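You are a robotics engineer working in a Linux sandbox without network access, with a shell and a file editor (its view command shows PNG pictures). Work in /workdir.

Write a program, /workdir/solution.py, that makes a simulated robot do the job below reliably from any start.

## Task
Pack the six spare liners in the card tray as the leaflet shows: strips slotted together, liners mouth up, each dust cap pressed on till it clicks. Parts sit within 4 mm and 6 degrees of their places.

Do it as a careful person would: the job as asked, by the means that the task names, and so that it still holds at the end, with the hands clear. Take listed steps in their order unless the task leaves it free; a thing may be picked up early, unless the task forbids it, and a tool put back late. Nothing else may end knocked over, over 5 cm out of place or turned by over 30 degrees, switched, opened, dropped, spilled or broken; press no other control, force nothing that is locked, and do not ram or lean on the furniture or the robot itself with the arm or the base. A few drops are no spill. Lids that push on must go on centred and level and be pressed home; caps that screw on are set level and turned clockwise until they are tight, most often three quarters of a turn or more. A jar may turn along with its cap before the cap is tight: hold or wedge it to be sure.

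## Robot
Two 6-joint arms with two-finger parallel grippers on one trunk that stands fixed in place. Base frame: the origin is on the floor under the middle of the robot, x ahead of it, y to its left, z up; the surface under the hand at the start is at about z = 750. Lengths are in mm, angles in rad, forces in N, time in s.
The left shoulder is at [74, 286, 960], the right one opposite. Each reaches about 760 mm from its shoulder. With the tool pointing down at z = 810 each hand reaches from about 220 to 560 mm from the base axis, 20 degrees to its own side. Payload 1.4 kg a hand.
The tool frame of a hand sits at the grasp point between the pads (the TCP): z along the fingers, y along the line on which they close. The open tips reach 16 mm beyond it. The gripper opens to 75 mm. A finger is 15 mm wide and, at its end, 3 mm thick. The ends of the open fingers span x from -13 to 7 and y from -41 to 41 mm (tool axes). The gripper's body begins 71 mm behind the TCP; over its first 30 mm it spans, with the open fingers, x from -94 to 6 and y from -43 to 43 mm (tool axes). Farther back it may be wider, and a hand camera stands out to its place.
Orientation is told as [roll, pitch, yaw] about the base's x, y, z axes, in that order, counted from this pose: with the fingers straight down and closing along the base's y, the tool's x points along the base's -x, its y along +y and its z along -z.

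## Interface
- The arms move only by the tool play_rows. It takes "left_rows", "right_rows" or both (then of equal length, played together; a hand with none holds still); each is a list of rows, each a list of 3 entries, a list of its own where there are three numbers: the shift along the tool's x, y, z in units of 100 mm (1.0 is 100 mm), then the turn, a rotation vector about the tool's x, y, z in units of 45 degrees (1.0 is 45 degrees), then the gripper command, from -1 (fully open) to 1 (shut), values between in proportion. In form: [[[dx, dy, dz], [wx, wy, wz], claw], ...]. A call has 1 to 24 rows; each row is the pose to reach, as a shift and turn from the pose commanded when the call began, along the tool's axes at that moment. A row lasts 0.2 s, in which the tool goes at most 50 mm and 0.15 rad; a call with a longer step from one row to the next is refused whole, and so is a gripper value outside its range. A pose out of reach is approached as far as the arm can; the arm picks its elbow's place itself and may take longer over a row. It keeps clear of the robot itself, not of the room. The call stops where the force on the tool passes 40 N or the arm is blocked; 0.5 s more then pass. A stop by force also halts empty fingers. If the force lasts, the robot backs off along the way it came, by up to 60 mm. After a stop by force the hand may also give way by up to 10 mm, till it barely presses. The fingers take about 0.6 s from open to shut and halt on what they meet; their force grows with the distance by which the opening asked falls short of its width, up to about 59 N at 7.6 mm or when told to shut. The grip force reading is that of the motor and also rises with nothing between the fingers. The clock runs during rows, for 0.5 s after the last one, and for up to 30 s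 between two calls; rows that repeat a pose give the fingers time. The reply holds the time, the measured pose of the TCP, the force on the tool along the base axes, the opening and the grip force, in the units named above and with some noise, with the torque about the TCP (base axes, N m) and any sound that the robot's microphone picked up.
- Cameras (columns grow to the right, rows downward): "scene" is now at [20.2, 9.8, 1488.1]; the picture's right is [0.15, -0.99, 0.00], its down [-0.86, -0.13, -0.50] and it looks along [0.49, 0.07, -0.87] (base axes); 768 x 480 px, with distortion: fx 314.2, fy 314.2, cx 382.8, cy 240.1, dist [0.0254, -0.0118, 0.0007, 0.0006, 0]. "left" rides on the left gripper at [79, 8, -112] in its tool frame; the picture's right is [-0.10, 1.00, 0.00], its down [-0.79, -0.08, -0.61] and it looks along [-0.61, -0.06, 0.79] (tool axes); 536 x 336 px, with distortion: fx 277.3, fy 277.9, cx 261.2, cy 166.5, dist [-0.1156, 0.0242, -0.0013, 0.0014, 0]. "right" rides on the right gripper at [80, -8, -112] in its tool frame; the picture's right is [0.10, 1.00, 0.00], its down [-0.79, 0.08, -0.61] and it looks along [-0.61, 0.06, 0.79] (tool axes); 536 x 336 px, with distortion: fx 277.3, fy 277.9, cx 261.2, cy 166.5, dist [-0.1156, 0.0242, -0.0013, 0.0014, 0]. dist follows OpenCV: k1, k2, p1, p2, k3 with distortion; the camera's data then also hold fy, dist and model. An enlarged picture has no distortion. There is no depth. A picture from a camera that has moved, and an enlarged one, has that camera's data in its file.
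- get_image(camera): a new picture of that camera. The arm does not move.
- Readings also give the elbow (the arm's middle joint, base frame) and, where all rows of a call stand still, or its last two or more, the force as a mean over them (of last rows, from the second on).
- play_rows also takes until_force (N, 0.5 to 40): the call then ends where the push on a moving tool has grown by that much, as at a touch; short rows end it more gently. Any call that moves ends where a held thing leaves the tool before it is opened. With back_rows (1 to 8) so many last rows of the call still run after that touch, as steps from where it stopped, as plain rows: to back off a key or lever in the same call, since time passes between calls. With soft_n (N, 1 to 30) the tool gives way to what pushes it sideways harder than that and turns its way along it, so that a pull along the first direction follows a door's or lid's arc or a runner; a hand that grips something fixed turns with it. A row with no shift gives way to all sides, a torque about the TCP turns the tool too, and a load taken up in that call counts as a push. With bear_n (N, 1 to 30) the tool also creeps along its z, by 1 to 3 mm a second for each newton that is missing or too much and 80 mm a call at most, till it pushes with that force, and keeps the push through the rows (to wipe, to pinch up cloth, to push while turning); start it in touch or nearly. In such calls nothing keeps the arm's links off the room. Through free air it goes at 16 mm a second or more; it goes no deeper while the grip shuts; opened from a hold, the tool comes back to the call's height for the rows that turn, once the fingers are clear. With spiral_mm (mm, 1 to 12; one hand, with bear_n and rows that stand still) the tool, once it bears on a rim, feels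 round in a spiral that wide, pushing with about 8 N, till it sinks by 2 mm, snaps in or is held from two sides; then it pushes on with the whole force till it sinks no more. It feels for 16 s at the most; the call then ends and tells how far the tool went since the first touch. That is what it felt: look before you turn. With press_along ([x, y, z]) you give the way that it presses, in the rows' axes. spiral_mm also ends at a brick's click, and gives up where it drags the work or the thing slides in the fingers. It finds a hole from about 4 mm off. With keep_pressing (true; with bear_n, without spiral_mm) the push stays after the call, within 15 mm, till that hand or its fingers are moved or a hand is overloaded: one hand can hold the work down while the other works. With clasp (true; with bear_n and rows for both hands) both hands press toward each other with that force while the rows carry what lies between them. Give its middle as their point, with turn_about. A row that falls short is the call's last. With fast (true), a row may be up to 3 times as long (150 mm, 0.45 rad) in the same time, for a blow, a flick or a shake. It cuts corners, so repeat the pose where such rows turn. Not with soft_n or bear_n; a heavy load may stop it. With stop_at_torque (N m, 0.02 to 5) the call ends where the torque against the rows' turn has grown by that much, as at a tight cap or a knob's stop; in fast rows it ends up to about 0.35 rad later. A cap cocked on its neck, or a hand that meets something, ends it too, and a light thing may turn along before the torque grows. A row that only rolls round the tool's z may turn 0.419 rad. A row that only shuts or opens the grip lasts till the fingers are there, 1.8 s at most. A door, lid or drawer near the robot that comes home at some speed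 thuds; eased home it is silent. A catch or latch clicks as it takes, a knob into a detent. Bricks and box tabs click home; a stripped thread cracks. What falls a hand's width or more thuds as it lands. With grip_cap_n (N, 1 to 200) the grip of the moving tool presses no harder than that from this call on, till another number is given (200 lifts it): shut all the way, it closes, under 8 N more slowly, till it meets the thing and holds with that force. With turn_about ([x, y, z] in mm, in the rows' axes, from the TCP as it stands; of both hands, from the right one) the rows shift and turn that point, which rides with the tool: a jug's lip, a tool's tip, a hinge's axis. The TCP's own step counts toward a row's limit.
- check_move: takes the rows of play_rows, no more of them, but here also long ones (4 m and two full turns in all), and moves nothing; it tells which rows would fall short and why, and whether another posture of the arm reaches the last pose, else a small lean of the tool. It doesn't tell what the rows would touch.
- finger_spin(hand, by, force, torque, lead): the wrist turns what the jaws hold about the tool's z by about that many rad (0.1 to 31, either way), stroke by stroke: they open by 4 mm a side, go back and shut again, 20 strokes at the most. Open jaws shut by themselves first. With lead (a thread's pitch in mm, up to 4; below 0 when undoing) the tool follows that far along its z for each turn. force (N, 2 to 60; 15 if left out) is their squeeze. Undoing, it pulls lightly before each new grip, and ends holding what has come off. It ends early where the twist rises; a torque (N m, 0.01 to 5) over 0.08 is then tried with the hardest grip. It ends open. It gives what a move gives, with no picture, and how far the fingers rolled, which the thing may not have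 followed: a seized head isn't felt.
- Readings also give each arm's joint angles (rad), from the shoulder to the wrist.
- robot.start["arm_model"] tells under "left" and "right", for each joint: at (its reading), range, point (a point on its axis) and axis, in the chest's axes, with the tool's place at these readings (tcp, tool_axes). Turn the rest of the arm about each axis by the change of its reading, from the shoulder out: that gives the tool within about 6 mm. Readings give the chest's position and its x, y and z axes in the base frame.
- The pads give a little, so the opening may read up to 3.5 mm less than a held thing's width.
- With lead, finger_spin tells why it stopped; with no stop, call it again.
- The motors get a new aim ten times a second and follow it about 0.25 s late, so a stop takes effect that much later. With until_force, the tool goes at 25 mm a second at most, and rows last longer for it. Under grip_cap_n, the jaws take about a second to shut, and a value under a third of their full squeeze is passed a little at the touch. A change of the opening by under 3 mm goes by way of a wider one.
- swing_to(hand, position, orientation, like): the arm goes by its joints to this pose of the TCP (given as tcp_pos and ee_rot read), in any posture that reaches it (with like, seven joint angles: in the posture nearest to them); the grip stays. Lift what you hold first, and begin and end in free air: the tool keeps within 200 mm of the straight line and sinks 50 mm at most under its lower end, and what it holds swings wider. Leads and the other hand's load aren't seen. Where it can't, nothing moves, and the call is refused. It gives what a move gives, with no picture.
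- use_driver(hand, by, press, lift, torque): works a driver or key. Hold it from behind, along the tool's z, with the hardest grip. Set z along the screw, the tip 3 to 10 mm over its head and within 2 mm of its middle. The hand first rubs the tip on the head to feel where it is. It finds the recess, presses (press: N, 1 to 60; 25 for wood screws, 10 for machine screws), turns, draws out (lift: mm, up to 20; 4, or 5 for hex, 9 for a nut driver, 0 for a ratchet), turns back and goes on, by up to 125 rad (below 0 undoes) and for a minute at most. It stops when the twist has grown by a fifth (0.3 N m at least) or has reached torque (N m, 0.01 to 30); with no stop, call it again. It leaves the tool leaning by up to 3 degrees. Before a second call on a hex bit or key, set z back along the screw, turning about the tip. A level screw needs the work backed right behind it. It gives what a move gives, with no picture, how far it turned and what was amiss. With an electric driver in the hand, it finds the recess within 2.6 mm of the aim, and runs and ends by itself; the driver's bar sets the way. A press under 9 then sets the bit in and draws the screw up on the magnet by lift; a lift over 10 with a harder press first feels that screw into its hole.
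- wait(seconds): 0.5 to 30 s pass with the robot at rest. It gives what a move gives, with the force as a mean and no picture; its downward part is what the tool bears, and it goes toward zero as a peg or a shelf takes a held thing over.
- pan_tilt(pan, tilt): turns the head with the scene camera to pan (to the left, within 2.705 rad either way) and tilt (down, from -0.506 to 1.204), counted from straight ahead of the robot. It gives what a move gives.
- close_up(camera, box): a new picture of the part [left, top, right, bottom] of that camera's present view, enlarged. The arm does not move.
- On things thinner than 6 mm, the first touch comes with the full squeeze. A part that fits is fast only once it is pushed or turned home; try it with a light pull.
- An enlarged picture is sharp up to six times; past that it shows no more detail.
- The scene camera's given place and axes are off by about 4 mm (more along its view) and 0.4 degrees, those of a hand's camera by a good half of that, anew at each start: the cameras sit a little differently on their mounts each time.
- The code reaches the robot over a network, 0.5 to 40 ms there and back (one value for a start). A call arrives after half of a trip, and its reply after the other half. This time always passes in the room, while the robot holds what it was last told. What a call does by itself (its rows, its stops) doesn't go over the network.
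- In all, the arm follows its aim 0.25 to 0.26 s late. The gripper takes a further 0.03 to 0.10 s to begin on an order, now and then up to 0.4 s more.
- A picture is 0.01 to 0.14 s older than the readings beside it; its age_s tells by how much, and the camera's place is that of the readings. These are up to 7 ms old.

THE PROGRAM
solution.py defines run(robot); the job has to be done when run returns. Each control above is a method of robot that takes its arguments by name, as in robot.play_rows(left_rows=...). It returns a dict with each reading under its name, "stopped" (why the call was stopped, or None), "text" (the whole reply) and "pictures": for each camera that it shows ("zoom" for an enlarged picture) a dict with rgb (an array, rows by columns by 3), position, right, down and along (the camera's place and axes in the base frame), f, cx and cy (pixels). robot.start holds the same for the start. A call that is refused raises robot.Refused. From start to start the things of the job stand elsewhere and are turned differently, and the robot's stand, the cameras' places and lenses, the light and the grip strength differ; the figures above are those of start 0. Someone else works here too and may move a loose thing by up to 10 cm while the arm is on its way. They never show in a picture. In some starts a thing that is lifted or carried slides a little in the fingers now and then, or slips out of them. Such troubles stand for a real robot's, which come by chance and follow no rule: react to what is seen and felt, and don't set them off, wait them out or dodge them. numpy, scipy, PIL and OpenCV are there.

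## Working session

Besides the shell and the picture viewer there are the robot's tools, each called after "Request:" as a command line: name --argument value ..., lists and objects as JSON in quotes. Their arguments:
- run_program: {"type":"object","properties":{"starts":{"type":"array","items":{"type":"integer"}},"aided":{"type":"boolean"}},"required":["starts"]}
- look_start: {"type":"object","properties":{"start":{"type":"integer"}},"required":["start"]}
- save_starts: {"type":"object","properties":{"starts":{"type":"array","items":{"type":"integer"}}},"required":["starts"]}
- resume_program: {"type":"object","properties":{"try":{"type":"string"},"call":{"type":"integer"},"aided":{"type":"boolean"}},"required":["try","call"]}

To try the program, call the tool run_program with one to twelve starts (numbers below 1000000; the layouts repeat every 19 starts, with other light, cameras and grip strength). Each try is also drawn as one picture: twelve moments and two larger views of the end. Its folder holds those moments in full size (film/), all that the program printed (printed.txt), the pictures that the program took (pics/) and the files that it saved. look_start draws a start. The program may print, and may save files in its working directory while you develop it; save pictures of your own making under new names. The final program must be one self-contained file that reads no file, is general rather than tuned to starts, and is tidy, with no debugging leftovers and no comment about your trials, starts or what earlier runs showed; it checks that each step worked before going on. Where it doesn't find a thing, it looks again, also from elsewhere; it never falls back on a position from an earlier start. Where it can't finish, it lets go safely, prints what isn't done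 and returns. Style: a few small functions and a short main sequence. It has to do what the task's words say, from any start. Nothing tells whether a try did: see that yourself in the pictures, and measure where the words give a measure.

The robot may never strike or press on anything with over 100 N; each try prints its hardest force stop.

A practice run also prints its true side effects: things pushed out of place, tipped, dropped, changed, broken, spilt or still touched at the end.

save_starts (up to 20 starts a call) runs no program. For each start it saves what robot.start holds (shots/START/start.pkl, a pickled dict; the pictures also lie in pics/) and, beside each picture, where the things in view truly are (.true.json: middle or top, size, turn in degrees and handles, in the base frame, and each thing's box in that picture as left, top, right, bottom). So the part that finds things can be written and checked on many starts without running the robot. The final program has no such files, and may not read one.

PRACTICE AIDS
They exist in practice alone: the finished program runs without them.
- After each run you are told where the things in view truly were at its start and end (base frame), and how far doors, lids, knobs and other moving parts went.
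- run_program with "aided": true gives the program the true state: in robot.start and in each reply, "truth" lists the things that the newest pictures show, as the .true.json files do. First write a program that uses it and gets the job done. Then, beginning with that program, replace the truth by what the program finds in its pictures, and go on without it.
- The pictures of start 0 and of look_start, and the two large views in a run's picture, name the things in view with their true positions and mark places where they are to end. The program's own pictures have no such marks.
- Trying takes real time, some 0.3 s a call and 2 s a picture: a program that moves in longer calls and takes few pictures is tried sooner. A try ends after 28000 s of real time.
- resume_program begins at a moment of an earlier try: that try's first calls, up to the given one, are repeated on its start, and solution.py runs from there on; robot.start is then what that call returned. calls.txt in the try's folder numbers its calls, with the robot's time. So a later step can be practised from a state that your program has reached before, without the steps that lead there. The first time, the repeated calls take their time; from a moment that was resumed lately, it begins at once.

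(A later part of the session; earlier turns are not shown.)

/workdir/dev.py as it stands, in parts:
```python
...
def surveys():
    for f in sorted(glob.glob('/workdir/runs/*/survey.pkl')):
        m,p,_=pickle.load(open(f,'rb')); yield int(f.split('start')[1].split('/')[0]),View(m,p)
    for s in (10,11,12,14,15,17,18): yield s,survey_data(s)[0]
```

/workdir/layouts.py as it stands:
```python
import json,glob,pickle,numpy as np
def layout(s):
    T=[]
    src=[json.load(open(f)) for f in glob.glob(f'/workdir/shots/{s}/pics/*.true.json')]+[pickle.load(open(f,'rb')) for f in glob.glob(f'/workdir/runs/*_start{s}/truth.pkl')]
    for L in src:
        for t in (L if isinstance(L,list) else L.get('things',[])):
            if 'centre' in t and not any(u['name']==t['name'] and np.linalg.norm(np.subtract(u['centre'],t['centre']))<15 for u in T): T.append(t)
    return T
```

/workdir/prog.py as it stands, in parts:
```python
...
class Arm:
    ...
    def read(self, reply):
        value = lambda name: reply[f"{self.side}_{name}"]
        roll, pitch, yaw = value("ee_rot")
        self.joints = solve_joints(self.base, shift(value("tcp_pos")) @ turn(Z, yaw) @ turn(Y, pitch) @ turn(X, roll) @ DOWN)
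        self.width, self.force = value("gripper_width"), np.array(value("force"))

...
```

```bash
cd /workdir && cat harness.py whole.py build.py ed.py dev.py show.py lg sm plan_test.py survey_test.py; ls runs | tail -12; ls shots
```

```text
"""dev helpers used inside runs"""
import sys,os,pickle,time,traceback; sys.path.insert(0,'/workdir')
import prog; from prog import *
from dev import draw
np.set_printoptions(precision=1,suppress=True,linewidth=190)
def log(*a):
    with open('log.txt','a') as f: print(*a,file=f)
def st(p):
    s=as_step(p); return np.r_[s[:3],s[3:]/DEG].round(2).tolist()
KIND={'brown card tray':'tray','long card strip':'long strip','short card strip':'short strip','spare glass liner':'liner','yellow dust cap':'cap'}
def truth_things(T):
    return [Thing(KIND[t['name']],shift(t['centre'][0],t['centre'][1],t['foot_top_z'][0])@turn(Z,t['yaw']*DEG)) for t in T if t['name'] in KIND]
N=[0]; G=dict(calls=0,time=0,truth=[],cell=None,robot=None)
def keep(name,view,things=(),others=(),**k):
    N[0]+=1; os.makedirs('k',exist_ok=True); f=f'k/{N[0]:03d}_{name}'
    im=view.rgb[...,::-1].copy(); im[cv2.morphologyEx(view.blind,cv2.MORPH_GRADIENT,np.ones((2,2),np.uint8))>0]=(255,255,0)
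    for t in things: draw(im,view,t,others=[o for o in others if o is not t])
    cv2.imwrite(f+'.jpg',im,[1,90])
    pickle.dump(dict(pic=dict(png=cv2.imencode('.png',view.rgb)[1],f=view.focal[0],cx=view.centre[0],cy=view.centre[1]),pose=view.pose,blind=np.packbits(view.blind),tool=getattr(view,'tool',None),joints=getattr(view,'joints',None),things=things,others=others,truth=G['truth'],**k),open(f+'.pkl','wb'))
    return f
def fmt(x):
    if isinstance(x,np.ndarray): return str((x.round(1)+0.).tolist()).replace(',','')
    if isinstance(x,(float,np.floating)): return f'{x:.2f}'
    return str(x)
MID={'tray':27,'long strip':33,'short strip':33,'liner':62.5,'cap':7.5}
def versus(kind,pose):
    T=[t for t in G['truth'] if KIND.get(t['name'])==kind]
    if not T: return ''
    p=carry(pose,MID[kind]*Z); t=min(T,key=lambda t:length(t['centre']-p)); return f"err{fmt(p-t['centre'])} tilt {tilt(pose)/DEG:.0f}/{t['tilt']}"
def note(tag,*a):
    if tag=='stock':
        v,c=a; n=keep(tag,v,[t for t in c.things() if t.kind in OUTLINES]); log(f'  [{n[2:]}] missing',[c.missing(k) for k in SEATS])
    elif tag=='study':
        for v in a[0]: n=keep(tag,v,[Thing('liner',a[1])])
        log(f'  [{n[2:]}]',fmt(a[2]),versus('liner',a[1]))
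    elif tag in('up','fixture'): pass
    elif tag=='PLAN':
        p=a[0]; log('PLAN',f"#{G['calls']} t{G['time']:.0f}",*((p.arm.side,p.thing.kind,fmt(p.cost),fmt(origin(p.thing.pose).round()),f'tilt{tilt(p.thing.pose)/DEG:.0f}','->',fmt(origin(p.place).round()),'pitch',fmt(np.arccos(-.9999*np.array([(p.thing.pose@p.closing)[2,2],(p.place@(p.closing if p.holding is None else p.holding))[2,2]]))/DEG)) if p.arm else ()))
    elif tag=='DONE': log('DONE',a[1],versus(a[1],a[0].contents[-1].pose)); save_state(a[0])
    elif tag=='SETBACK': log('SETBACK',f"#{G['calls']} t{G['time']:.0f}",a[0],'@',' '.join(f.name for f in traceback.extract_tb(a[0].__traceback__)[2:]))
    elif a and isinstance(a[0],View):
        v,f,t=a[:3]; o=a[3] if len(a)>3 else ()
        n=keep(tag.replace(' ','_'),v,[Thing(t.kind,f.pose)],o,prior=t.pose)
        log(f'  [{n[2:]}]',fmt(np.array(st(inverse(t.pose)@f.pose))),f'{f.support:.2f} {f.count}',versus(t.kind,f.pose))
    else: log(tag,*map(fmt,a))
prog.note=note
def save_state(cell):
    robot=cell.robot; os.makedirs('s',exist_ok=True)
    for o in [cell]+cell.arms: o.robot=None
    pickle.dump((cell,N[0]),open(f"s/{G['calls']}.pkl",'wb'))
    for o in [cell]+cell.arms: o.robot=robot
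    log('STATE',G['calls'],G['time'])
def load_state(f,robot):
    cell,N[0]=pickle.load(open(f,'rb')); G['calls']=int(os.path.basename(f)[:-4])
    for o in [cell]+cell.arms: o.robot=robot
    return cell
class Spy:
    """Counts calls and keeps the newest truth and any unusual reply text."""
    def __init__(s,robot): s.r=robot; s.start=robot.start; s.Refused=robot.Refused
    def __getattr__(s,name):
        def call(**k):
            G['calls']+=1; r=getattr(s.r,name)(**k); G['time']=r.get('time',G['time'])
            if r.get('truth') and r.get('pictures'): G['truth']=r['truth']
            if name=='play_rows':
                side='left' if 'left_rows' in k else 'right'
                with open('plays.pkl','ab') as f: pickle.dump(dict(n=G['calls'],side=side,t=r['time'],p=r[side+'_tcp_pos'],F=r[side+'_force'],w=r[side+'_gripper_width'],stopped=r['stopped'],text=extra(r)),f)
                if extra(r): log('   !',G['calls'],extra(r))
            return r
        return call
def extra(r):
    return ' | '.join(l for l in r['text'].split('\n') if l and not any(l.startswith(k) for k in ('stops so far','time:','left_','right_','chest ','head pan','left joints','right joints')))[:300]
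def whole(robot):
    try: prog.run(Spy(robot))
    except Exception: log(traceback.format_exc())
    log('END',G['calls'],G['time'],round(time.process_time()))
import sys; sys.path.insert(0,'/workdir')
from harness import *
def run(robot): whole(robot)
import glob
s=''.join(open(f).read() for f in sorted(glob.glob('/workdir/src/*.py')))
open('/workdir/prog.py','w').write(s)
import glob,subprocess
def sub(old,new,count=1):
    hits=[f for f in sorted(glob.glob('/workdir/src/*.py')) if old in open(f).read()]
    n=sum(open(f).read().count(old) for f in hits)
    assert n==count,(n,old)
    for f in hits: s=open(f).read(); open(f,'w').write(s.replace(old,new))
def define(head,new):
    """replaces the function or method that begins with head"""
    hits=[f for f in sorted(glob.glob('/workdir/src/*.py')) if head in open(f).read()]; assert len(hits)==1,(hits,head)
    L=open(hits[0]).read().split('\n'); I=[i for i,l in enumerate(L) if l.strip().startswith(head)]; assert len(I)==1,head; i=I[0]; ind=len(L[i])-len(L[i].lstrip()); j=i+1
    while j<len(L) and (not L[j].strip() or len(L[j])-len(L[j].lstrip())>ind): j+=1
    k=j
    while not L[k-1].strip(): k-=1
    L[i:k if new else j]=new.strip('\n').split('\n') if new else []; open(hits[0],'w').write('\n'.join(L).rstrip('\n')+'\n')
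def build(): subprocess.run('python3 build.py && python3 -c "import harness"',shell=True,check=True,cwd='/workdir')
import sys,glob,json,pickle,time; sys.path.insert(0,'/workdir')
import prog; from prog import *; from mont import mont
np.set_printoptions(precision=1,suppress=True,linewidth=190)
def pic(f):
    p=json.load(open(f[:-4]+'.json')); p['rgb']=cv2.imread(f)[...,::-1].copy(); return p
def survey_data(s):
    d=glob.glob(f'/workdir/runs/00[45]_start{s}')[0]
    t=[pic(f) for f in sorted(glob.glob(d+'/pics/*zoom.png'))[:6]]
    return View(mosaic(t),camera_pose(t[0])),pickle.load(open(d+'/truth.pkl','rb'))
def draw(im,view,thing,col=(255,0,255),others=(),outline=None,k=1):
    e=visible_outline(view,thing,others,outline)
    if len(e):
        for u in view.project(carry(thing.pose,e[:,:3])): cv2.circle(im,tuple(((np.clip(u,-999,9999)+.5)*k*16-8).astype(int)),12,col,-1,cv2.LINE_AA,4)
def rect(v,o,ex,ey,w,h,s,gain=1.3):
    A,B=np.meshgrid(np.arange(-w*s,w*s)/s,np.arange(-h*s,h*s)/s)
    im=np.clip(sample(v.rgb,v.project(np.array(o)+A[...,None]*np.array(ex)+B[...,None]*np.array(ey)))[...,::-1]*float(gain),0,255).astype(np.uint8).copy()
    for x in range(-w//10*10,w,10):
        for y in range(-h//10*10,h,10): cv2.circle(im,(int((x+w)*s),int((y+h)*s)),4 if x==y==0 else 2 if x%50==0 and y%50==0 else 0,(255,0,255),-1)
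    return im
SURV=(2,4,5,7,9,10,11,12,14,15,17,18)
def plays(d):
    out=[]
    with open(d+'/plays.pkl','rb') as f:
        while True:
            try: out.append(pickle.load(f))
            except EOFError: return out
def kept(f):
    d=pickle.load(open(f,'rb')); d['pic'].setdefault('rgb',cv2.imdecode(d['pic']['png'],1) if 'png' in d['pic'] else 0); v=View(d['pic'],d['pose']); v.blind=np.unpackbits(d['blind'])[:v.blind.size].reshape(v.blind.shape); v.tool,v.joints=d['tool'],d['joints']; return v,d
from layouts import layout
def surveys():
    for f in sorted(glob.glob('/workdir/runs/*/survey.pkl')):
        m,p,_=pickle.load(open(f,'rb')); yield int(f.split('start')[1].split('/')[0]),View(m,p)
    for s in (10,11,12,14,15,17,18): yield s,survey_data(s)[0]
"""show.py out cols scale pkl... : redraws kept fits enlarged"""
from dev import *
out,cols,k=sys.argv[1],int(sys.argv[2]),float(sys.argv[3]); ims=[]
for f in sys.argv[4:]:
    v,d=kept(f); s=k*768/v.rgb.shape[1]; im=cv2.resize(v.rgb[...,::-1],None,fx=s,fy=s,interpolation=cv2.INTER_CUBIC if s>1 else cv2.INTER_AREA)
    for t in d['things']: draw(im,v,t,others=[o for o in d['others'] if o.kind!='trunk'],k=s,outline=lip_outline if '_lip' in f else None)
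    cv2.putText(im,f.split('start')[1][:-4],(4,14),0,.45,(255,255,255),1); ims.append(im)
h,w=np.max([i.shape[:2] for i in ims],0); M=np.zeros((-(-len(ims)//cols)*h,cols*w,3),np.uint8)
for i,im in enumerate(ims): M[i//cols*h:,i%cols*w:][:im.shape[0],:im.shape[1]]=im
cv2.imwrite(out,M)
#!/bin/bash
sed -e 's/tilt0 ->/->/' -e 's/\.0\b//g' -e 's/np.float64//g' | cut -c1-${1:-125}
#!/bin/bash
grep -E 'PLAN|SETBACK|END|Error|   ! [0-9]* [^h]|thud|crack' runs/$1/log.txt | sed -e 's/PLAN //' -e 's/ t[0-9]* / /' -e 's/ 7[0-9][0-9]\.0\]/]/g' -e 's/pitch //' | ./lg ${2:-120} | head -60
"""runs the whole job's planning offline: motions are replaced by their intended effects"""
from dev import *
from harness import truth_things
from multiprocessing import Pool
import types,traceback
KN=dict(zip([0,1,2,3,4,5,6,7,8,9,10,11,12,14,15,17,18],pickle.load(open('v/known.pkl','rb'))))
BEAR={(2,375):-173,(5,630):4,(7,624):-48,(10,550):-75,(10,432):-91,(11,638):2,(12,700):0,(15,301):180,(17,504):88,(18,357):172}
def make(s):
    cell=Cell(types.SimpleNamespace(start=pickle.load(open(f'shots/{s}/start.pkl','rb'))))
    T=[t for t in layout(s) if truth_things([t])]; things=truth_things(T)
    for t,th in zip(T,things):
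        if t['tilt']>8: th.pose=resting(*t['centre'][:2],BEAR[s,t['centre'][0]]*DEG,t['tilt']*DEG)
    cell.tray=[t for t in things if t.kind=='tray'][0]; cell.loose=[t for t in things if t is not cell.tray]; cell.tray_home=cell.tray.pose
    S=sorted([t for t in things if 'strip' in t.kind],key=lambda t:-t.pose[0,3]); cell.holder=Thing('holder',S[1].pose@shift(0,0,-6)); cell.fixed+=[cell.holder]
    for k in KN.get(s,[0,0])[2:4]: k.pose[2,3]=BENCH; cell.fixed.append(k)
    for a in cell.arms: a.joints=a.parked.copy()
    return cell
def pit(T): return round(np.arccos(-.99999*T[2,2])/DEG)
O=[]
def xy(p): return '%.0f,%.0f'%tuple(origin(p)[:2])
def go(cell,arm,pose):
    o=cell.arms[arm is cell.arms[0]]
    if np.abs(o.joints-o.parked).max()>.15: plan_route(o,o.parked,cell.things()); o.joints=o.parked
    q=arm.reach(pose); plan_route(arm,q,cell.things()); arm.joints=q
def f_pick(cell,p):
    w=HANDLING[p.thing.kind]; O.append(f'{p.arm.side[0]}{p.cost:.1f}/{pit(p.holding)}'+('f' if tilt(p.thing.pose)>.2 else ''))
    p.arm.width=OPEN; go(cell,p.arm,p.thing.pose@p.closing@shift(0,0,-w.back))
    cell.loose.remove(p.thing); p.arm.held=Thing(p.thing.kind,inverse(p.holding)); p.arm.width=w.width; p.arm.joints=p.arm.reach(shift(0,0,w.lift)@p.thing.pose@p.closing)
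def f_down(cell,arm,place):
    O[-1]+=f'>{arm.held.kind[0]}{"L" if tilt(place)>1 else ""}{xy(place)}'; T=place@inverse(arm.held.pose); go(cell,arm,shift(0,0,40)@T); cell.loose.append(Thing(arm.held.kind,place)); arm.joints=arm.reach(T); f_let(arm,75,HANDLING[arm.held.kind].back)
def f_let(arm,o,back): arm.held=None; arm.width=o; arm.joints=arm.reach(arm.pose@shift(0,0,-back))
def f_put(cell,arm,seat):
    T=cell.tray.pose@seat@inverse(arm.held.pose); go(cell,arm,shift(0,0,HANDLING[arm.held.kind].drop)@T); arm.joints=arm.reach(T)
def f_move(cell,p):
    if p.arm: O.append(f'{p.thing.kind.upper()}{p.arm.side[0]}{p.cost:.1f}[{xy(p.place-p.thing.pose)}]'); p.thing.pose=p.place
prog.pick_up,prog.set_down,prog.let_go,prog.drag_tray,prog.slide_cap,prog.note=f_pick,f_down,f_let,f_move,f_move,lambda *a:0
Cell.study=lambda *a:0
for k in PUT: PUT[k]=f_put
def job(cell):
    t0=time.process_time(); O.clear()
    try:
        clear_tray(cell); draw_tray_near(cell)
        for k in SEATS:
            if k=='liner': O.append('|'); uncover_caps(cell)
            O.append('|'); pack(cell,k)
    except Trouble as e: O.append(f'TROUBLE {e} @'+' '.join(f.name for f in traceback.extract_tb(e.__traceback__)[1:]))
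    return ' '.join(O)+f' {time.process_time()-t0:.0f}s'
def one(s): return f'{s}: '+job(make(s))
if __name__=='__main__':
    with Pool(2) as p:
        for r in p.imap(one,[int(a) for a in sys.argv[1:]] or range(19)): print(r,flush=True)
from dev import *
out=[]
prog.note=lambda *a: out.append(a)
from multiprocessing import Pool
S=list(surveys()); KN=pickle.load(open('v/known.pkl','rb'))
def one(i):
    s,v=S[i]; out.clear(); known=KN[i]
    for k in known[:4]: k.pose[:3,3]=v.on_plane(v.project(origin(k.pose)),BENCH)
    0; t0=time.process_time()
    L=find_upright_liners(v,known); C=find_caps(v,known+L); t1=time.process_time(); F=find_fallen_liners(v,known+L+C,max(1,6-len(L))); t2=time.process_time()
    def cmp(L,name,h):
        T=[t for t in layout(s%19) if name in t['name']]; c=np.array([carry(l.pose,h*Z) for l in L]); D=length(c[:,None]-[t['centre'] for t in T])
        return f"extra {c[D.min(1)>22,:2].round().tolist()} miss {[t['centre'][:2] for t,d in zip(T,D.min(0)) if d>22]}".replace('extra [] ','').replace('miss []','')
    leaf=known[3]
    ims=[]
    for f in F:
        im=v.rgb[...,::-1].copy(); draw(im,v,f); u=v.project(carry(f.pose,62*Z)); ims.append(cv2.getRectSubPix(im,(280,280),tuple(u.tolist())))
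    return f"{s} upmin {min(o[1] for o in out if o[0]=='up'):.2f} fallen {[np.round(o[1:],2).tolist() for o in out if o[0]=='fallen']} {[(carry(f.pose,62.5*Z).round().tolist(),round(heading(f.pose[:3,2])/DEG),round(tilt(f.pose)/DEG)) for f in F]} L {cmp(L+F,'liner',62)} C {cmp(C,'cap',7)} {t1-t0:.0f}s {t2-t1:.0f}s",ims
with Pool(2) as p: R=p.map(one,range(len(S)))
for r in R: print(r[0])
ims=sum([r[1] for r in R],[]); ims+=[0*ims[0]]*(-len(ims)%5); cv2.imwrite('v/a.png',np.vstack([np.hstack(ims[i:i+5]) for i in range(0,len(ims),5)]))
030_start13
030_start16
030_start3
031_start1
031_start10
031_start14
031_start4
032_start14
033_start1
033_start12
033_start4
033_start7
0
1
10
11
12
13
14
15
16
17
18
2
3
4
5
6
7
8
9
```

```bash
cd /workdir && ls runs/033_start1/k | head -3; ls runs/*/survey.pkl; python3 - <<'E'
from dev import *
ims=[]
for s,v in surveys():
    if s in (0,1,4,8,11,17):
        ims.append(cv2.resize(v.rgb[...,::-1],(800,350),interpolation=cv2.INTER_AREA)); print(s,v.rgb.shape)
cv2.imwrite('v/a.png',np.vstack([np.hstack(ims[i:i+2]) for i in range(0,6,2)]))
E
```

```text
001_stock.jpg
001_stock.pkl
002_cal.jpg
runs/024_start19/survey.pkl
runs/024_start20/survey.pkl
runs/024_start21/survey.pkl
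runs/024_start22/survey.pkl
runs/024_start23/survey.pkl
runs/024_start24/survey.pkl
runs/024_start25/survey.pkl
runs/024_start26/survey.pkl
runs/024_start27/survey.pkl
runs/024_start28/survey.pkl
11 (847, 2047, 3)
17 (848, 2049, 3)Traceback (most recent call last):
  File "<stdin>", line 6, in <module>
    return _nx.concatenate(arrs, 1, dtype=dtype, casting=casting)
           ~~~~~~~~~~~~~~~^^^^^^^^^^^^^^^^^^^^^^^^^^^^^^^^^^^^^^^
ValueError: need at least one array to concatenate
```

View /workdir/v/a.png

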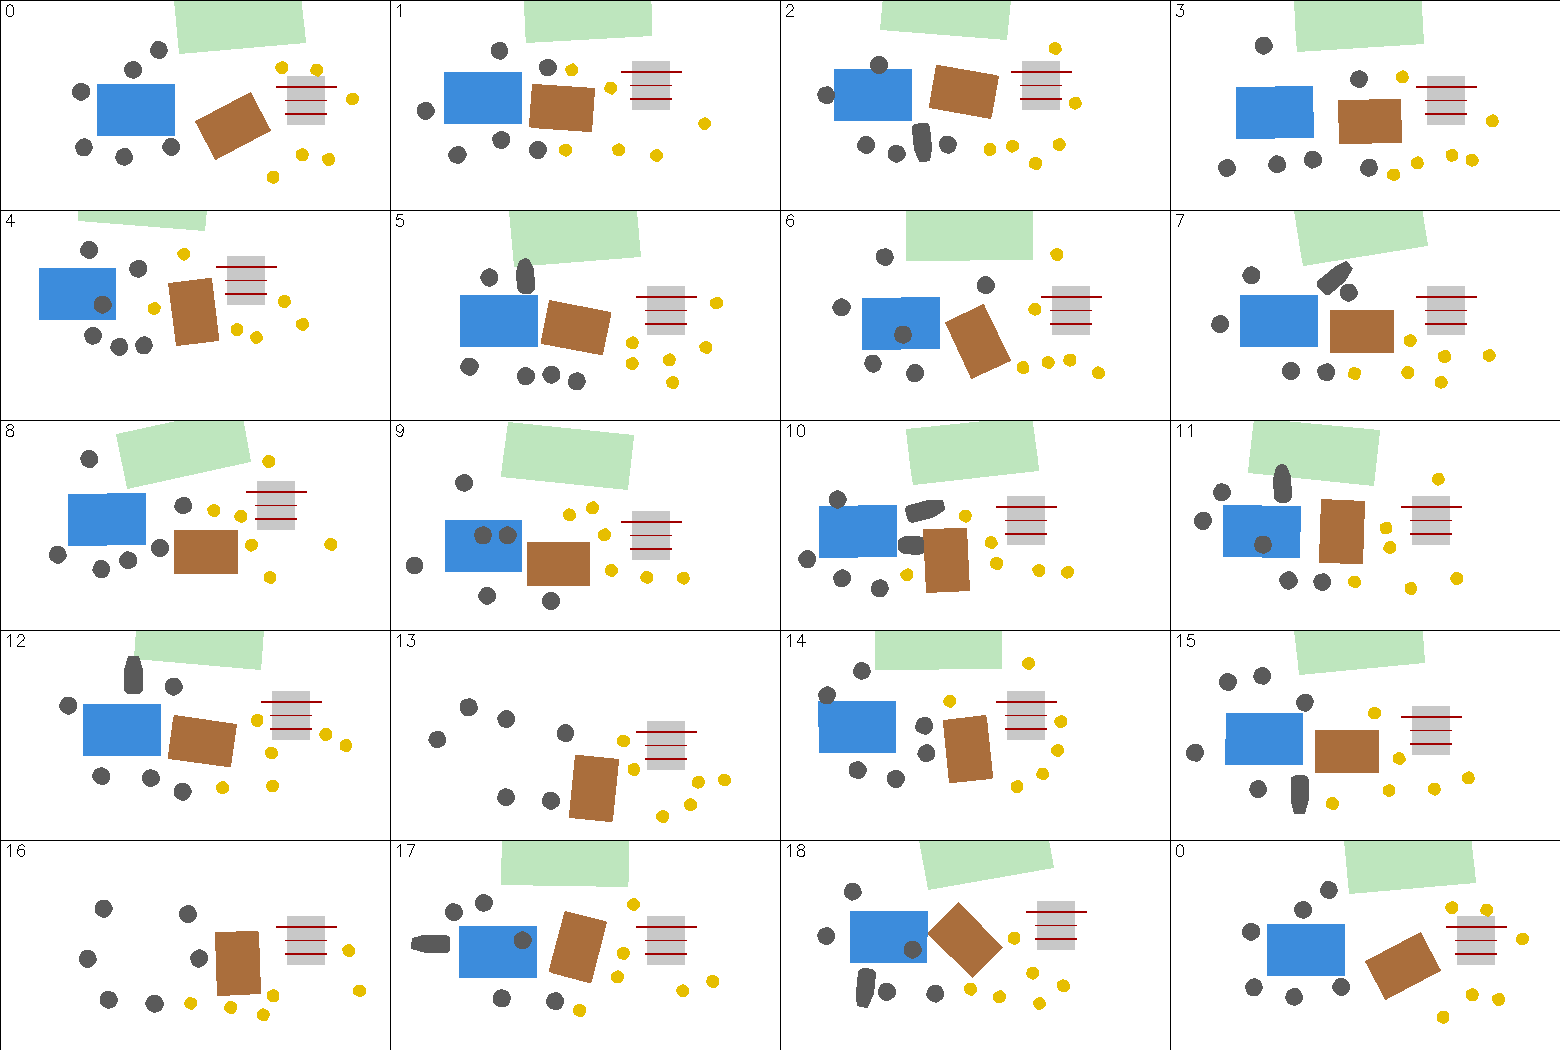

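```bash
cd /workdir && python3 - <<'E'
from dev import *
ims=[]
for s,v in surveys():
    if s%19 in (0,1,4,8,11,17):
        ims.append(cv2.resize(v.rgb[...,::-1],(800,350),interpolation=cv2.INTER_AREA)); print(s,v.rgb.shape)
cv2.imwrite('v/a.png',np.vstack([np.hstack(ims[i:i+2]) for i in range(0,6,2)]))
E
```

```text
19 (903, 1832, 3)
20 (903, 1833, 3)
23 (902, 1832, 3)
27 (903, 1826, 3)
11 (847, 2047, 3)
17 (848, 2049, 3)
```

View /workdir/v/a.png

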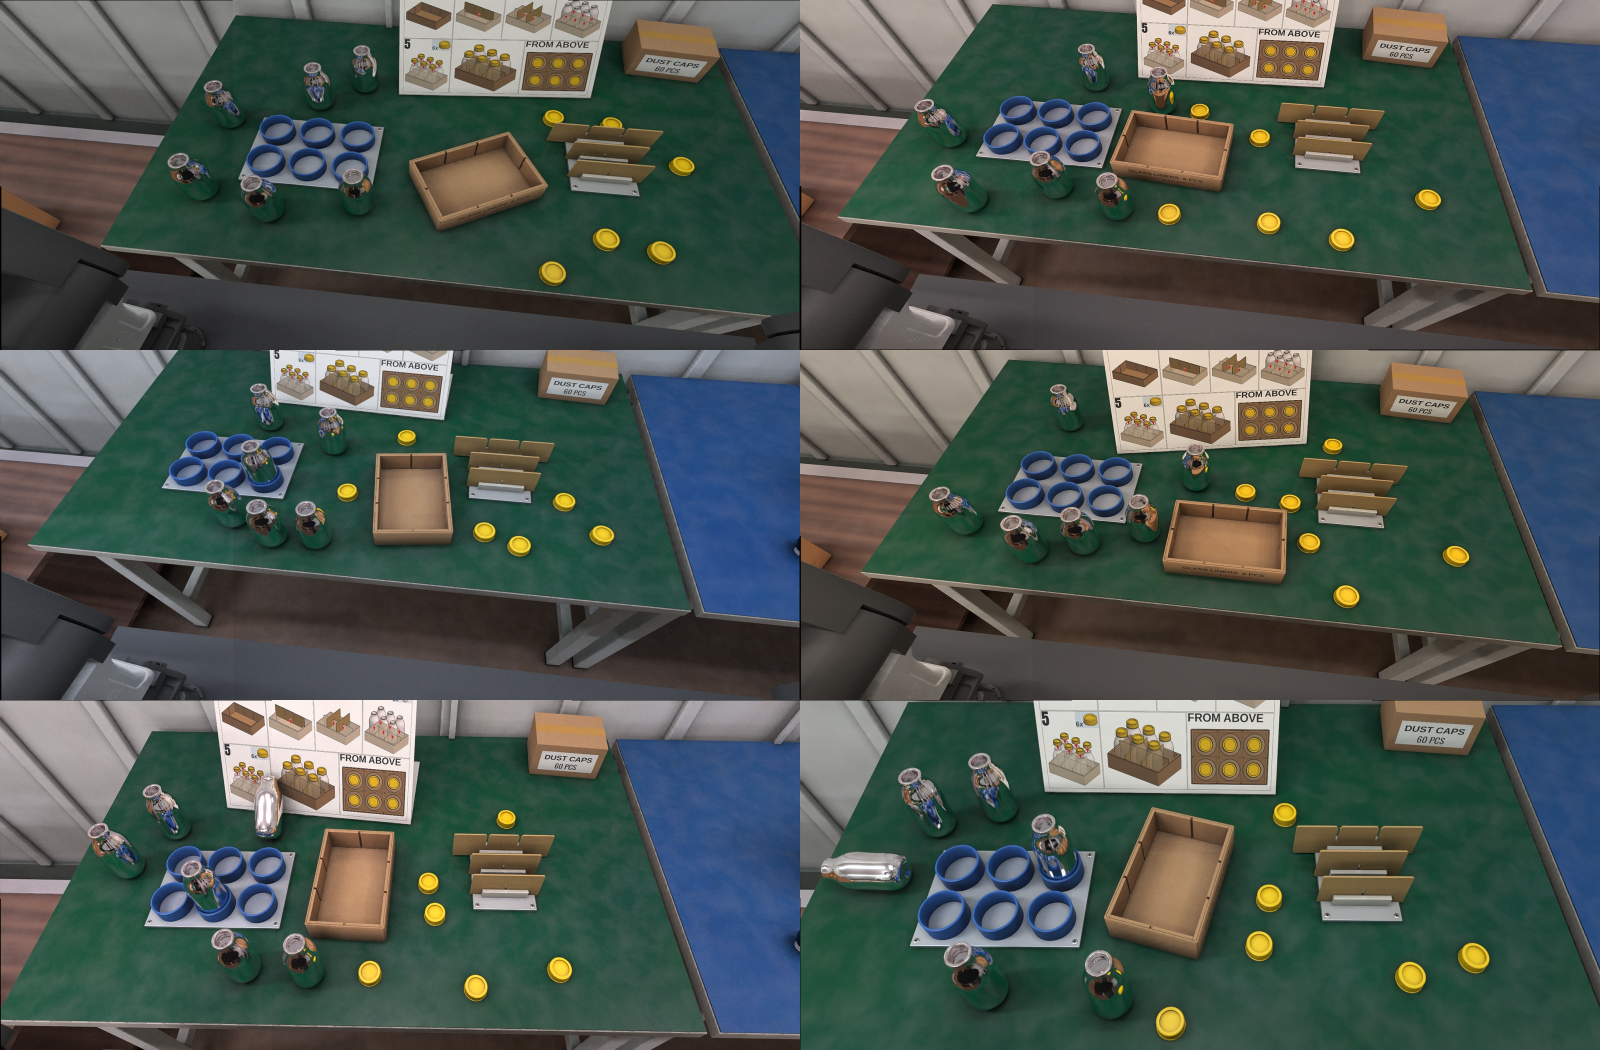

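```bash
cd /workdir && python3 - <<'E'
import glob,re
rows=[]
for d in sorted(glob.glob('runs/03[0-3]_start*')):
    kind=None
    try: L=open(d+'/log.txt').read().split('\n')
    except: continue
    for l in L:
        if l.startswith('PLAN') and len(l.split())>4: kind=l.split()[4]; pit=l.split('pitch')[1]
        if '_held]' in l and kind=='liner': rows.append((d[5:],pit,l.strip()))
print(len(rows))
import numpy as np
for d,p,l in rows:
    m=re.search(r'\] (\d\.\d\d) (\d+)',l)
    if float(m[1])<0.8 or abs(float(l.split('tilt ')[1].split('/')[0])-float(l.split('tilt ')[1].split('/')[1]))>3: print(d,p,l.replace('_held',''))
print(np.sort([float(re.search(r'\] (\d\.\d\d) (\d+)',l)[1]) for _,_,l in rows]))
E
```

```text
69
030_start0  [30.0 30.0] [074] [-1.8 1.4 -0.3 -1.6 0.6 0.0] 0.68 38 err[5.1 0.9 0.6] tilt 2/1
030_start0  [30.0 30.0] [077] [4.4 1.6 -2.6 0.6 -0.9 0.0] 0.75 41 err[5.6 1.0 -0.4] tilt 2/1
030_start0  [30.0 30.0] [083] [3.3 -0.4 0.1 -0.2 -1.7 0.0] 0.74 40 err[1.4 2.1 0.3] tilt 2/0
030_start0  [30.0 30.0] [086] [0.9 0.4 -0.4 0.2 -0.9 0.0] 0.78 42 err[3.6 1.1 2.0] tilt 1/2
030_start13  [20.0 20.0] [048] [13.5 18.9 -3.4 6.2 -5.4 0.0] 0.61 66 err[15.8 15.6 -2.8] tilt 8/1
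030_start13  [30.0 30.0] [057] [0.5 -5.2 -1.7 -3.9 -1.0 0.0] 0.73 41 err[0.1 0.1 0.8] tilt 4/1
030_start16  [35.0 35.0] [060] [3.7 -2.2 -0.8 -1.2 -2.4 0.0] 0.76 42 err[7.9 -9.9 0.7] tilt 3/1
030_start16  [30.0 30.0] [063] [-1.8 -0.8 -0.9 0.7 -0.2 0.0] 0.65 36 err[9.0 -9.2 0.5] tilt 1/0
030_start16  [30.0 30.0] [069] [0.0 -0.4 -0.5 -1.9 0.8 0.0] 0.64 35 err[9.3 -7.4 0.8] tilt 2/1
030_start16  [30.0 30.0] [075] [4.6 -4.8 -1.2 -1.9 -2.9 0.0] 0.64 35 err[7.2 -8.7 -0.2] tilt 4/1
030_start3  [45.0 45.0] [045] [1.8 1.4 3.4 1.4 -1.7 0.0] 0.73 32 err[-1.4 0.9 2.6] tilt 3/2
030_start3  [30.0 30.0] [051] [5.4 3.8 0.2 3.1 -4.1 0.0] 0.86 48 err[-2.5 -0.2 1.4] tilt 5/1
030_start3  [30.0 30.0] [054] [2.9 -2.6 1.8 -2.6 -2.3 0.0] 0.70 38 err[-4.8 3.0 0.7] tilt 3/0
030_start3  [30.0 30.0] [057] [-0.6 -0.8 -2.1 1.6 -1.4 0.0] 0.65 35 err[0.3 0.6 -1.3] tilt 2/0
030_start3  [30.0 30.0] [060] [1.5 -0.4 1.2 -2.5 0.2 0.0] 0.65 34 err[-2.3 1.5 1.7] tilt 2/1
031_start10  [15.2 25.0] [020] [-0.3 2.3 -2.7 -0.2 0.3 0.0] 0.78 79 err[6.2 -2.9 2.0] tilt 0/4
031_start10  [35.0 35.0] [070] [-0.2 -0.7 -0.3 0.0 1.6 0.0] 0.67 37 err[5.3 -2.0 1.6] tilt 1/2
031_start10  [30.0 30.0] [073] [-3.5 0.1 2.1 0.0 1.0 0.0] 0.69 37 err[5.3 -1.3 1.0] tilt 1/1
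031_start10  [30.0 30.0] [076] [-3.6 -2.4 0.9 -2.6 2.8 0.0] 0.70 38 err[9.3 -2.6 -0.7] tilt 3/1
031_start10  [179.2 29.9] [079] [-7.9 -7.2 2.8 -2.6 2.6 0.0] 0.76 41 err[4.9 -0.5 1.0] tilt 4/6
031_start10  [179.2 29.9] [082] [-6.9 -6.9 3.0 -2.2 2.4 0.0] 0.89 47 err[6.0 -0.5 1.1] tilt 2/7
031_start10  [30.0 30.0] [085] [-2.0 -1.3 3.1 0.2 -0.3 0.0] 0.79 42 err[5.8 -1.1 0.9] tilt 1/1
031_start10  [30.0 30.0] [088] [0.9 1.4 0.1 1.0 -0.2 0.0] 0.75 41 err[4.9 -2.6 2.1] tilt 1/0
031_start10  [24.8 75.0] [093] [1.6 1.2 1.8 -0.1 0.3 0.0] 0.69 36 err[6.4 1.8 5.1] tilt 0/2
031_start10  [30.0 30.0] [096] [4.8 -4.7 -3.2 -1.4 -2.0 0.0] 0.70 39 err[5.6 -3.3 -2.0] tilt 2/1
031_start14  [50.0 50.0] [049] [8.3 1.2 3.0 0.7 -3.0 0.0] 0.70 38 err[2.6 -5.7 1.8] tilt 3/2
031_start14  [30.0 30.0] [052] [5.7 0.1 -1.0 0.0 -5.0 0.0] 0.64 36 err[1.5 -1.5 -0.3] tilt 5/0
031_start14  [40.0 40.0] [055] [-4.6 -2.4 2.0 -1.0 1.8 0.0] 0.61 33 err[3.3 -3.8 1.2] tilt 1/2
031_start14  [30.0 30.0] [058] [-0.3 -2.9 -0.2 -1.7 0.1 0.0] 0.64 36 err[0.6 -1.6 0.4] tilt 2/0
031_start14  [30.0 30.0] [061] [0.5 4.3 -0.5 1.9 0.3 0.0] 0.64 35 err[1.6 -3.4 0.3] tilt 3/1
031_start14  [30.0 30.0] [064] [2.2 1.2 -2.5 -0.8 0.4 0.0] 0.66 37 err[2.2 -5.4 -1.7] tilt 1/0
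031_start4  [40.0 40.0] [066] [4.7 -1.3 -0.9 -0.4 -1.3 0.0] 0.68 38 err[10.5 0.5 4.4] tilt 2/1
031_start4  [30.0 30.0] [069] [-1.7 -0.8 -1.3 -0.1 2.2 0.0] 0.71 40 err[8.1 0.2 1.4] tilt 2/2
031_start4  [55.0 55.0] [072] [0.7 -1.1 1.9 -0.5 1.2 0.0] 0.75 33 err[9.5 -0.8 3.9] tilt 1/1
031_start4  [30.0 30.0] [075] [-0.6 -1.0 -1.4 -0.2 1.3 0.0] 0.71 39 err[8.8 1.4 1.4] tilt 1/0
031_start4  [30.0 30.0] [078] [2.3 2.4 -0.5 1.2 -0.7 0.0] 0.78 43 err[8.4 -0.5 1.7] tilt 1/1
031_start4  [30.0 30.0] [081] [0.0 -0.6 0.3 0.0 -0.1 0.0] 0.73 40 err[9.3 2.0 1.0] tilt 0/1
033_start1  [30.0 30.0] [079] [-1.5 -1.2 -0.4 -0.7 0.8 0.0] 0.74 40 err[-2.6 -7.5 1.0] tilt 0/1
033_start1  [30.0 30.0] [082] [1.6 1.0 -0.4 2.0 -3.5 0.0] 0.75 42 err[-5.4 -6.0 -1.3] tilt 4/1
033_start1  [30.0 30.0] [085] [3.0 0.5 0.1 0.4 -1.5 0.0] 0.71 39 err[-3.3 -9.0 1.1] tilt 2/1
033_start1  [30.0 30.0] [088] [3.4 -0.1 -0.6 0.1 -1.8 0.0] 0.64 35 err[-1.0 -8.3 -0.4] tilt 2/1
033_start12  [45.0 45.0] [055] [7.5 -1.5 -1.6 -0.3 -1.3 0.0] 0.62 35 err[-3.6 -0.1 -0.9] tilt 1/1
033_start12  [30.0 30.0] [058] [1.0 0.4 -2.2 0.2 -1.1 0.0] 0.73 40 err[-7.2 2.3 -1.2] tilt 2/0
033_start12  [30.0 30.0] [064] [-1.8 -2.1 -1.7 12.1 1.9 0.0] 0.65 36 err[2.0 -10.2 -5.5] tilt 12/1
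033_start12  [30.0 30.0] [067] [0.2 -1.7 0.4 1.1 0.2 0.0] 0.76 41 err[-3.5 1.8 0.5] tilt 1/1
033_start12  [36.2 36.2] [072] [20.0 -2.6 15.4 -4.8 -17.1 0.0] 0.59 29 err[-1.1 -7.6 2.7] tilt 73/89
033_start7  [35.0 35.0] [052] [1.3 -1.7 -1.1 0.8 0.7 0.0] 0.61 33 err[4.3 6.1 -0.9] tilt 2/2
033_start7  [35.0 35.0] [055] [-1.8 7.9 -0.1 5.5 1.5 0.0] 0.78 43 err[6.0 7.6 -0.4] tilt 7/2
033_start7  [35.0 35.0] [058] [2.5 4.3 0.4 3.6 -2.1 0.0] 0.81 44 err[1.9 6.8 -1.8] tilt 4/0
033_start7  [30.0 30.0] [061] [1.5 -5.9 -0.9 5.1 -0.6 0.0] 0.78 42 err[10.7 -0.3 -2.6] tilt 5/1
033_start7  [35.0 35.0] [066] [10.9 -1.3 11.7 -0.3 -7.5 0.0] 0.48 24 err[-8.8 16.8 1.1] tilt 83/91
033_start7  [179.2 35.2] [068] [-6.0 -1.1 4.0 0.0 7.0 0.0] 0.48 32 err[-4.7 10.1 1.4] tilt 97/91
033_start7  [179.2 35.2] [070] [10.6 -1.3 11.6 -0.2 -7.4 0.0] 0.47 24 err[-9.0 16.2 1.6] tilt 83/91
033_start7  [179.2 35.2] [072] [-6.4 -1.3 4.0 0.0 7.2 0.0] 0.44 29 err[-5.4 10.8 2.7] tilt 97/91
033_start7  [179.2 35.2] [074] [10.5 -1.4 11.5 -0.4 -7.3 0.0] 0.53 26 err[-7.3 15.9 1.9] tilt 83/90
033_start7  [35.0 55.0] [080] [6.7 -0.8 5.4 -0.2 0.3 0.0] 0.72 28 err[5.8 1.1 5.2] tilt 0/2
[0.44 0.47 0.48 0.48 0.53 0.59 0.61 0.61 0.61 0.62 0.64 0.64 0.64 0.64
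 0.64 0.64 0.65 0.65 0.65 0.65 0.66 0.67 0.68 0.68 0.69 0.69 0.7  0.7
 0.7  0.7  0.71 0.71 0.71 0.72 0.73 0.73 0.73 0.73 0.74 0.74 0.75 0.75
 0.75 0.75 0.76 0.76 0.76 0.78 0.78 0.78 0.78 0.78 0.79 0.8  0.8  0.8
 0.8  0.8  0.81 0.81 0.81 0.82 0.84 0.85 0.86 0.87 0.89 0.91 0.93]
```

```bash
cd /workdir && python3 show.py v/a.png 3 0.7 runs/033_start12/k/064_held.pkl runs/033_start7/k/055_held.pkl runs/030_start13/k/048_held.pkl runs/031_start10/k/079_held.pkl runs/033_start7/k/066_held.pkl runs/033_start7/k/080_held.pkl
```

```text
(no output)
```

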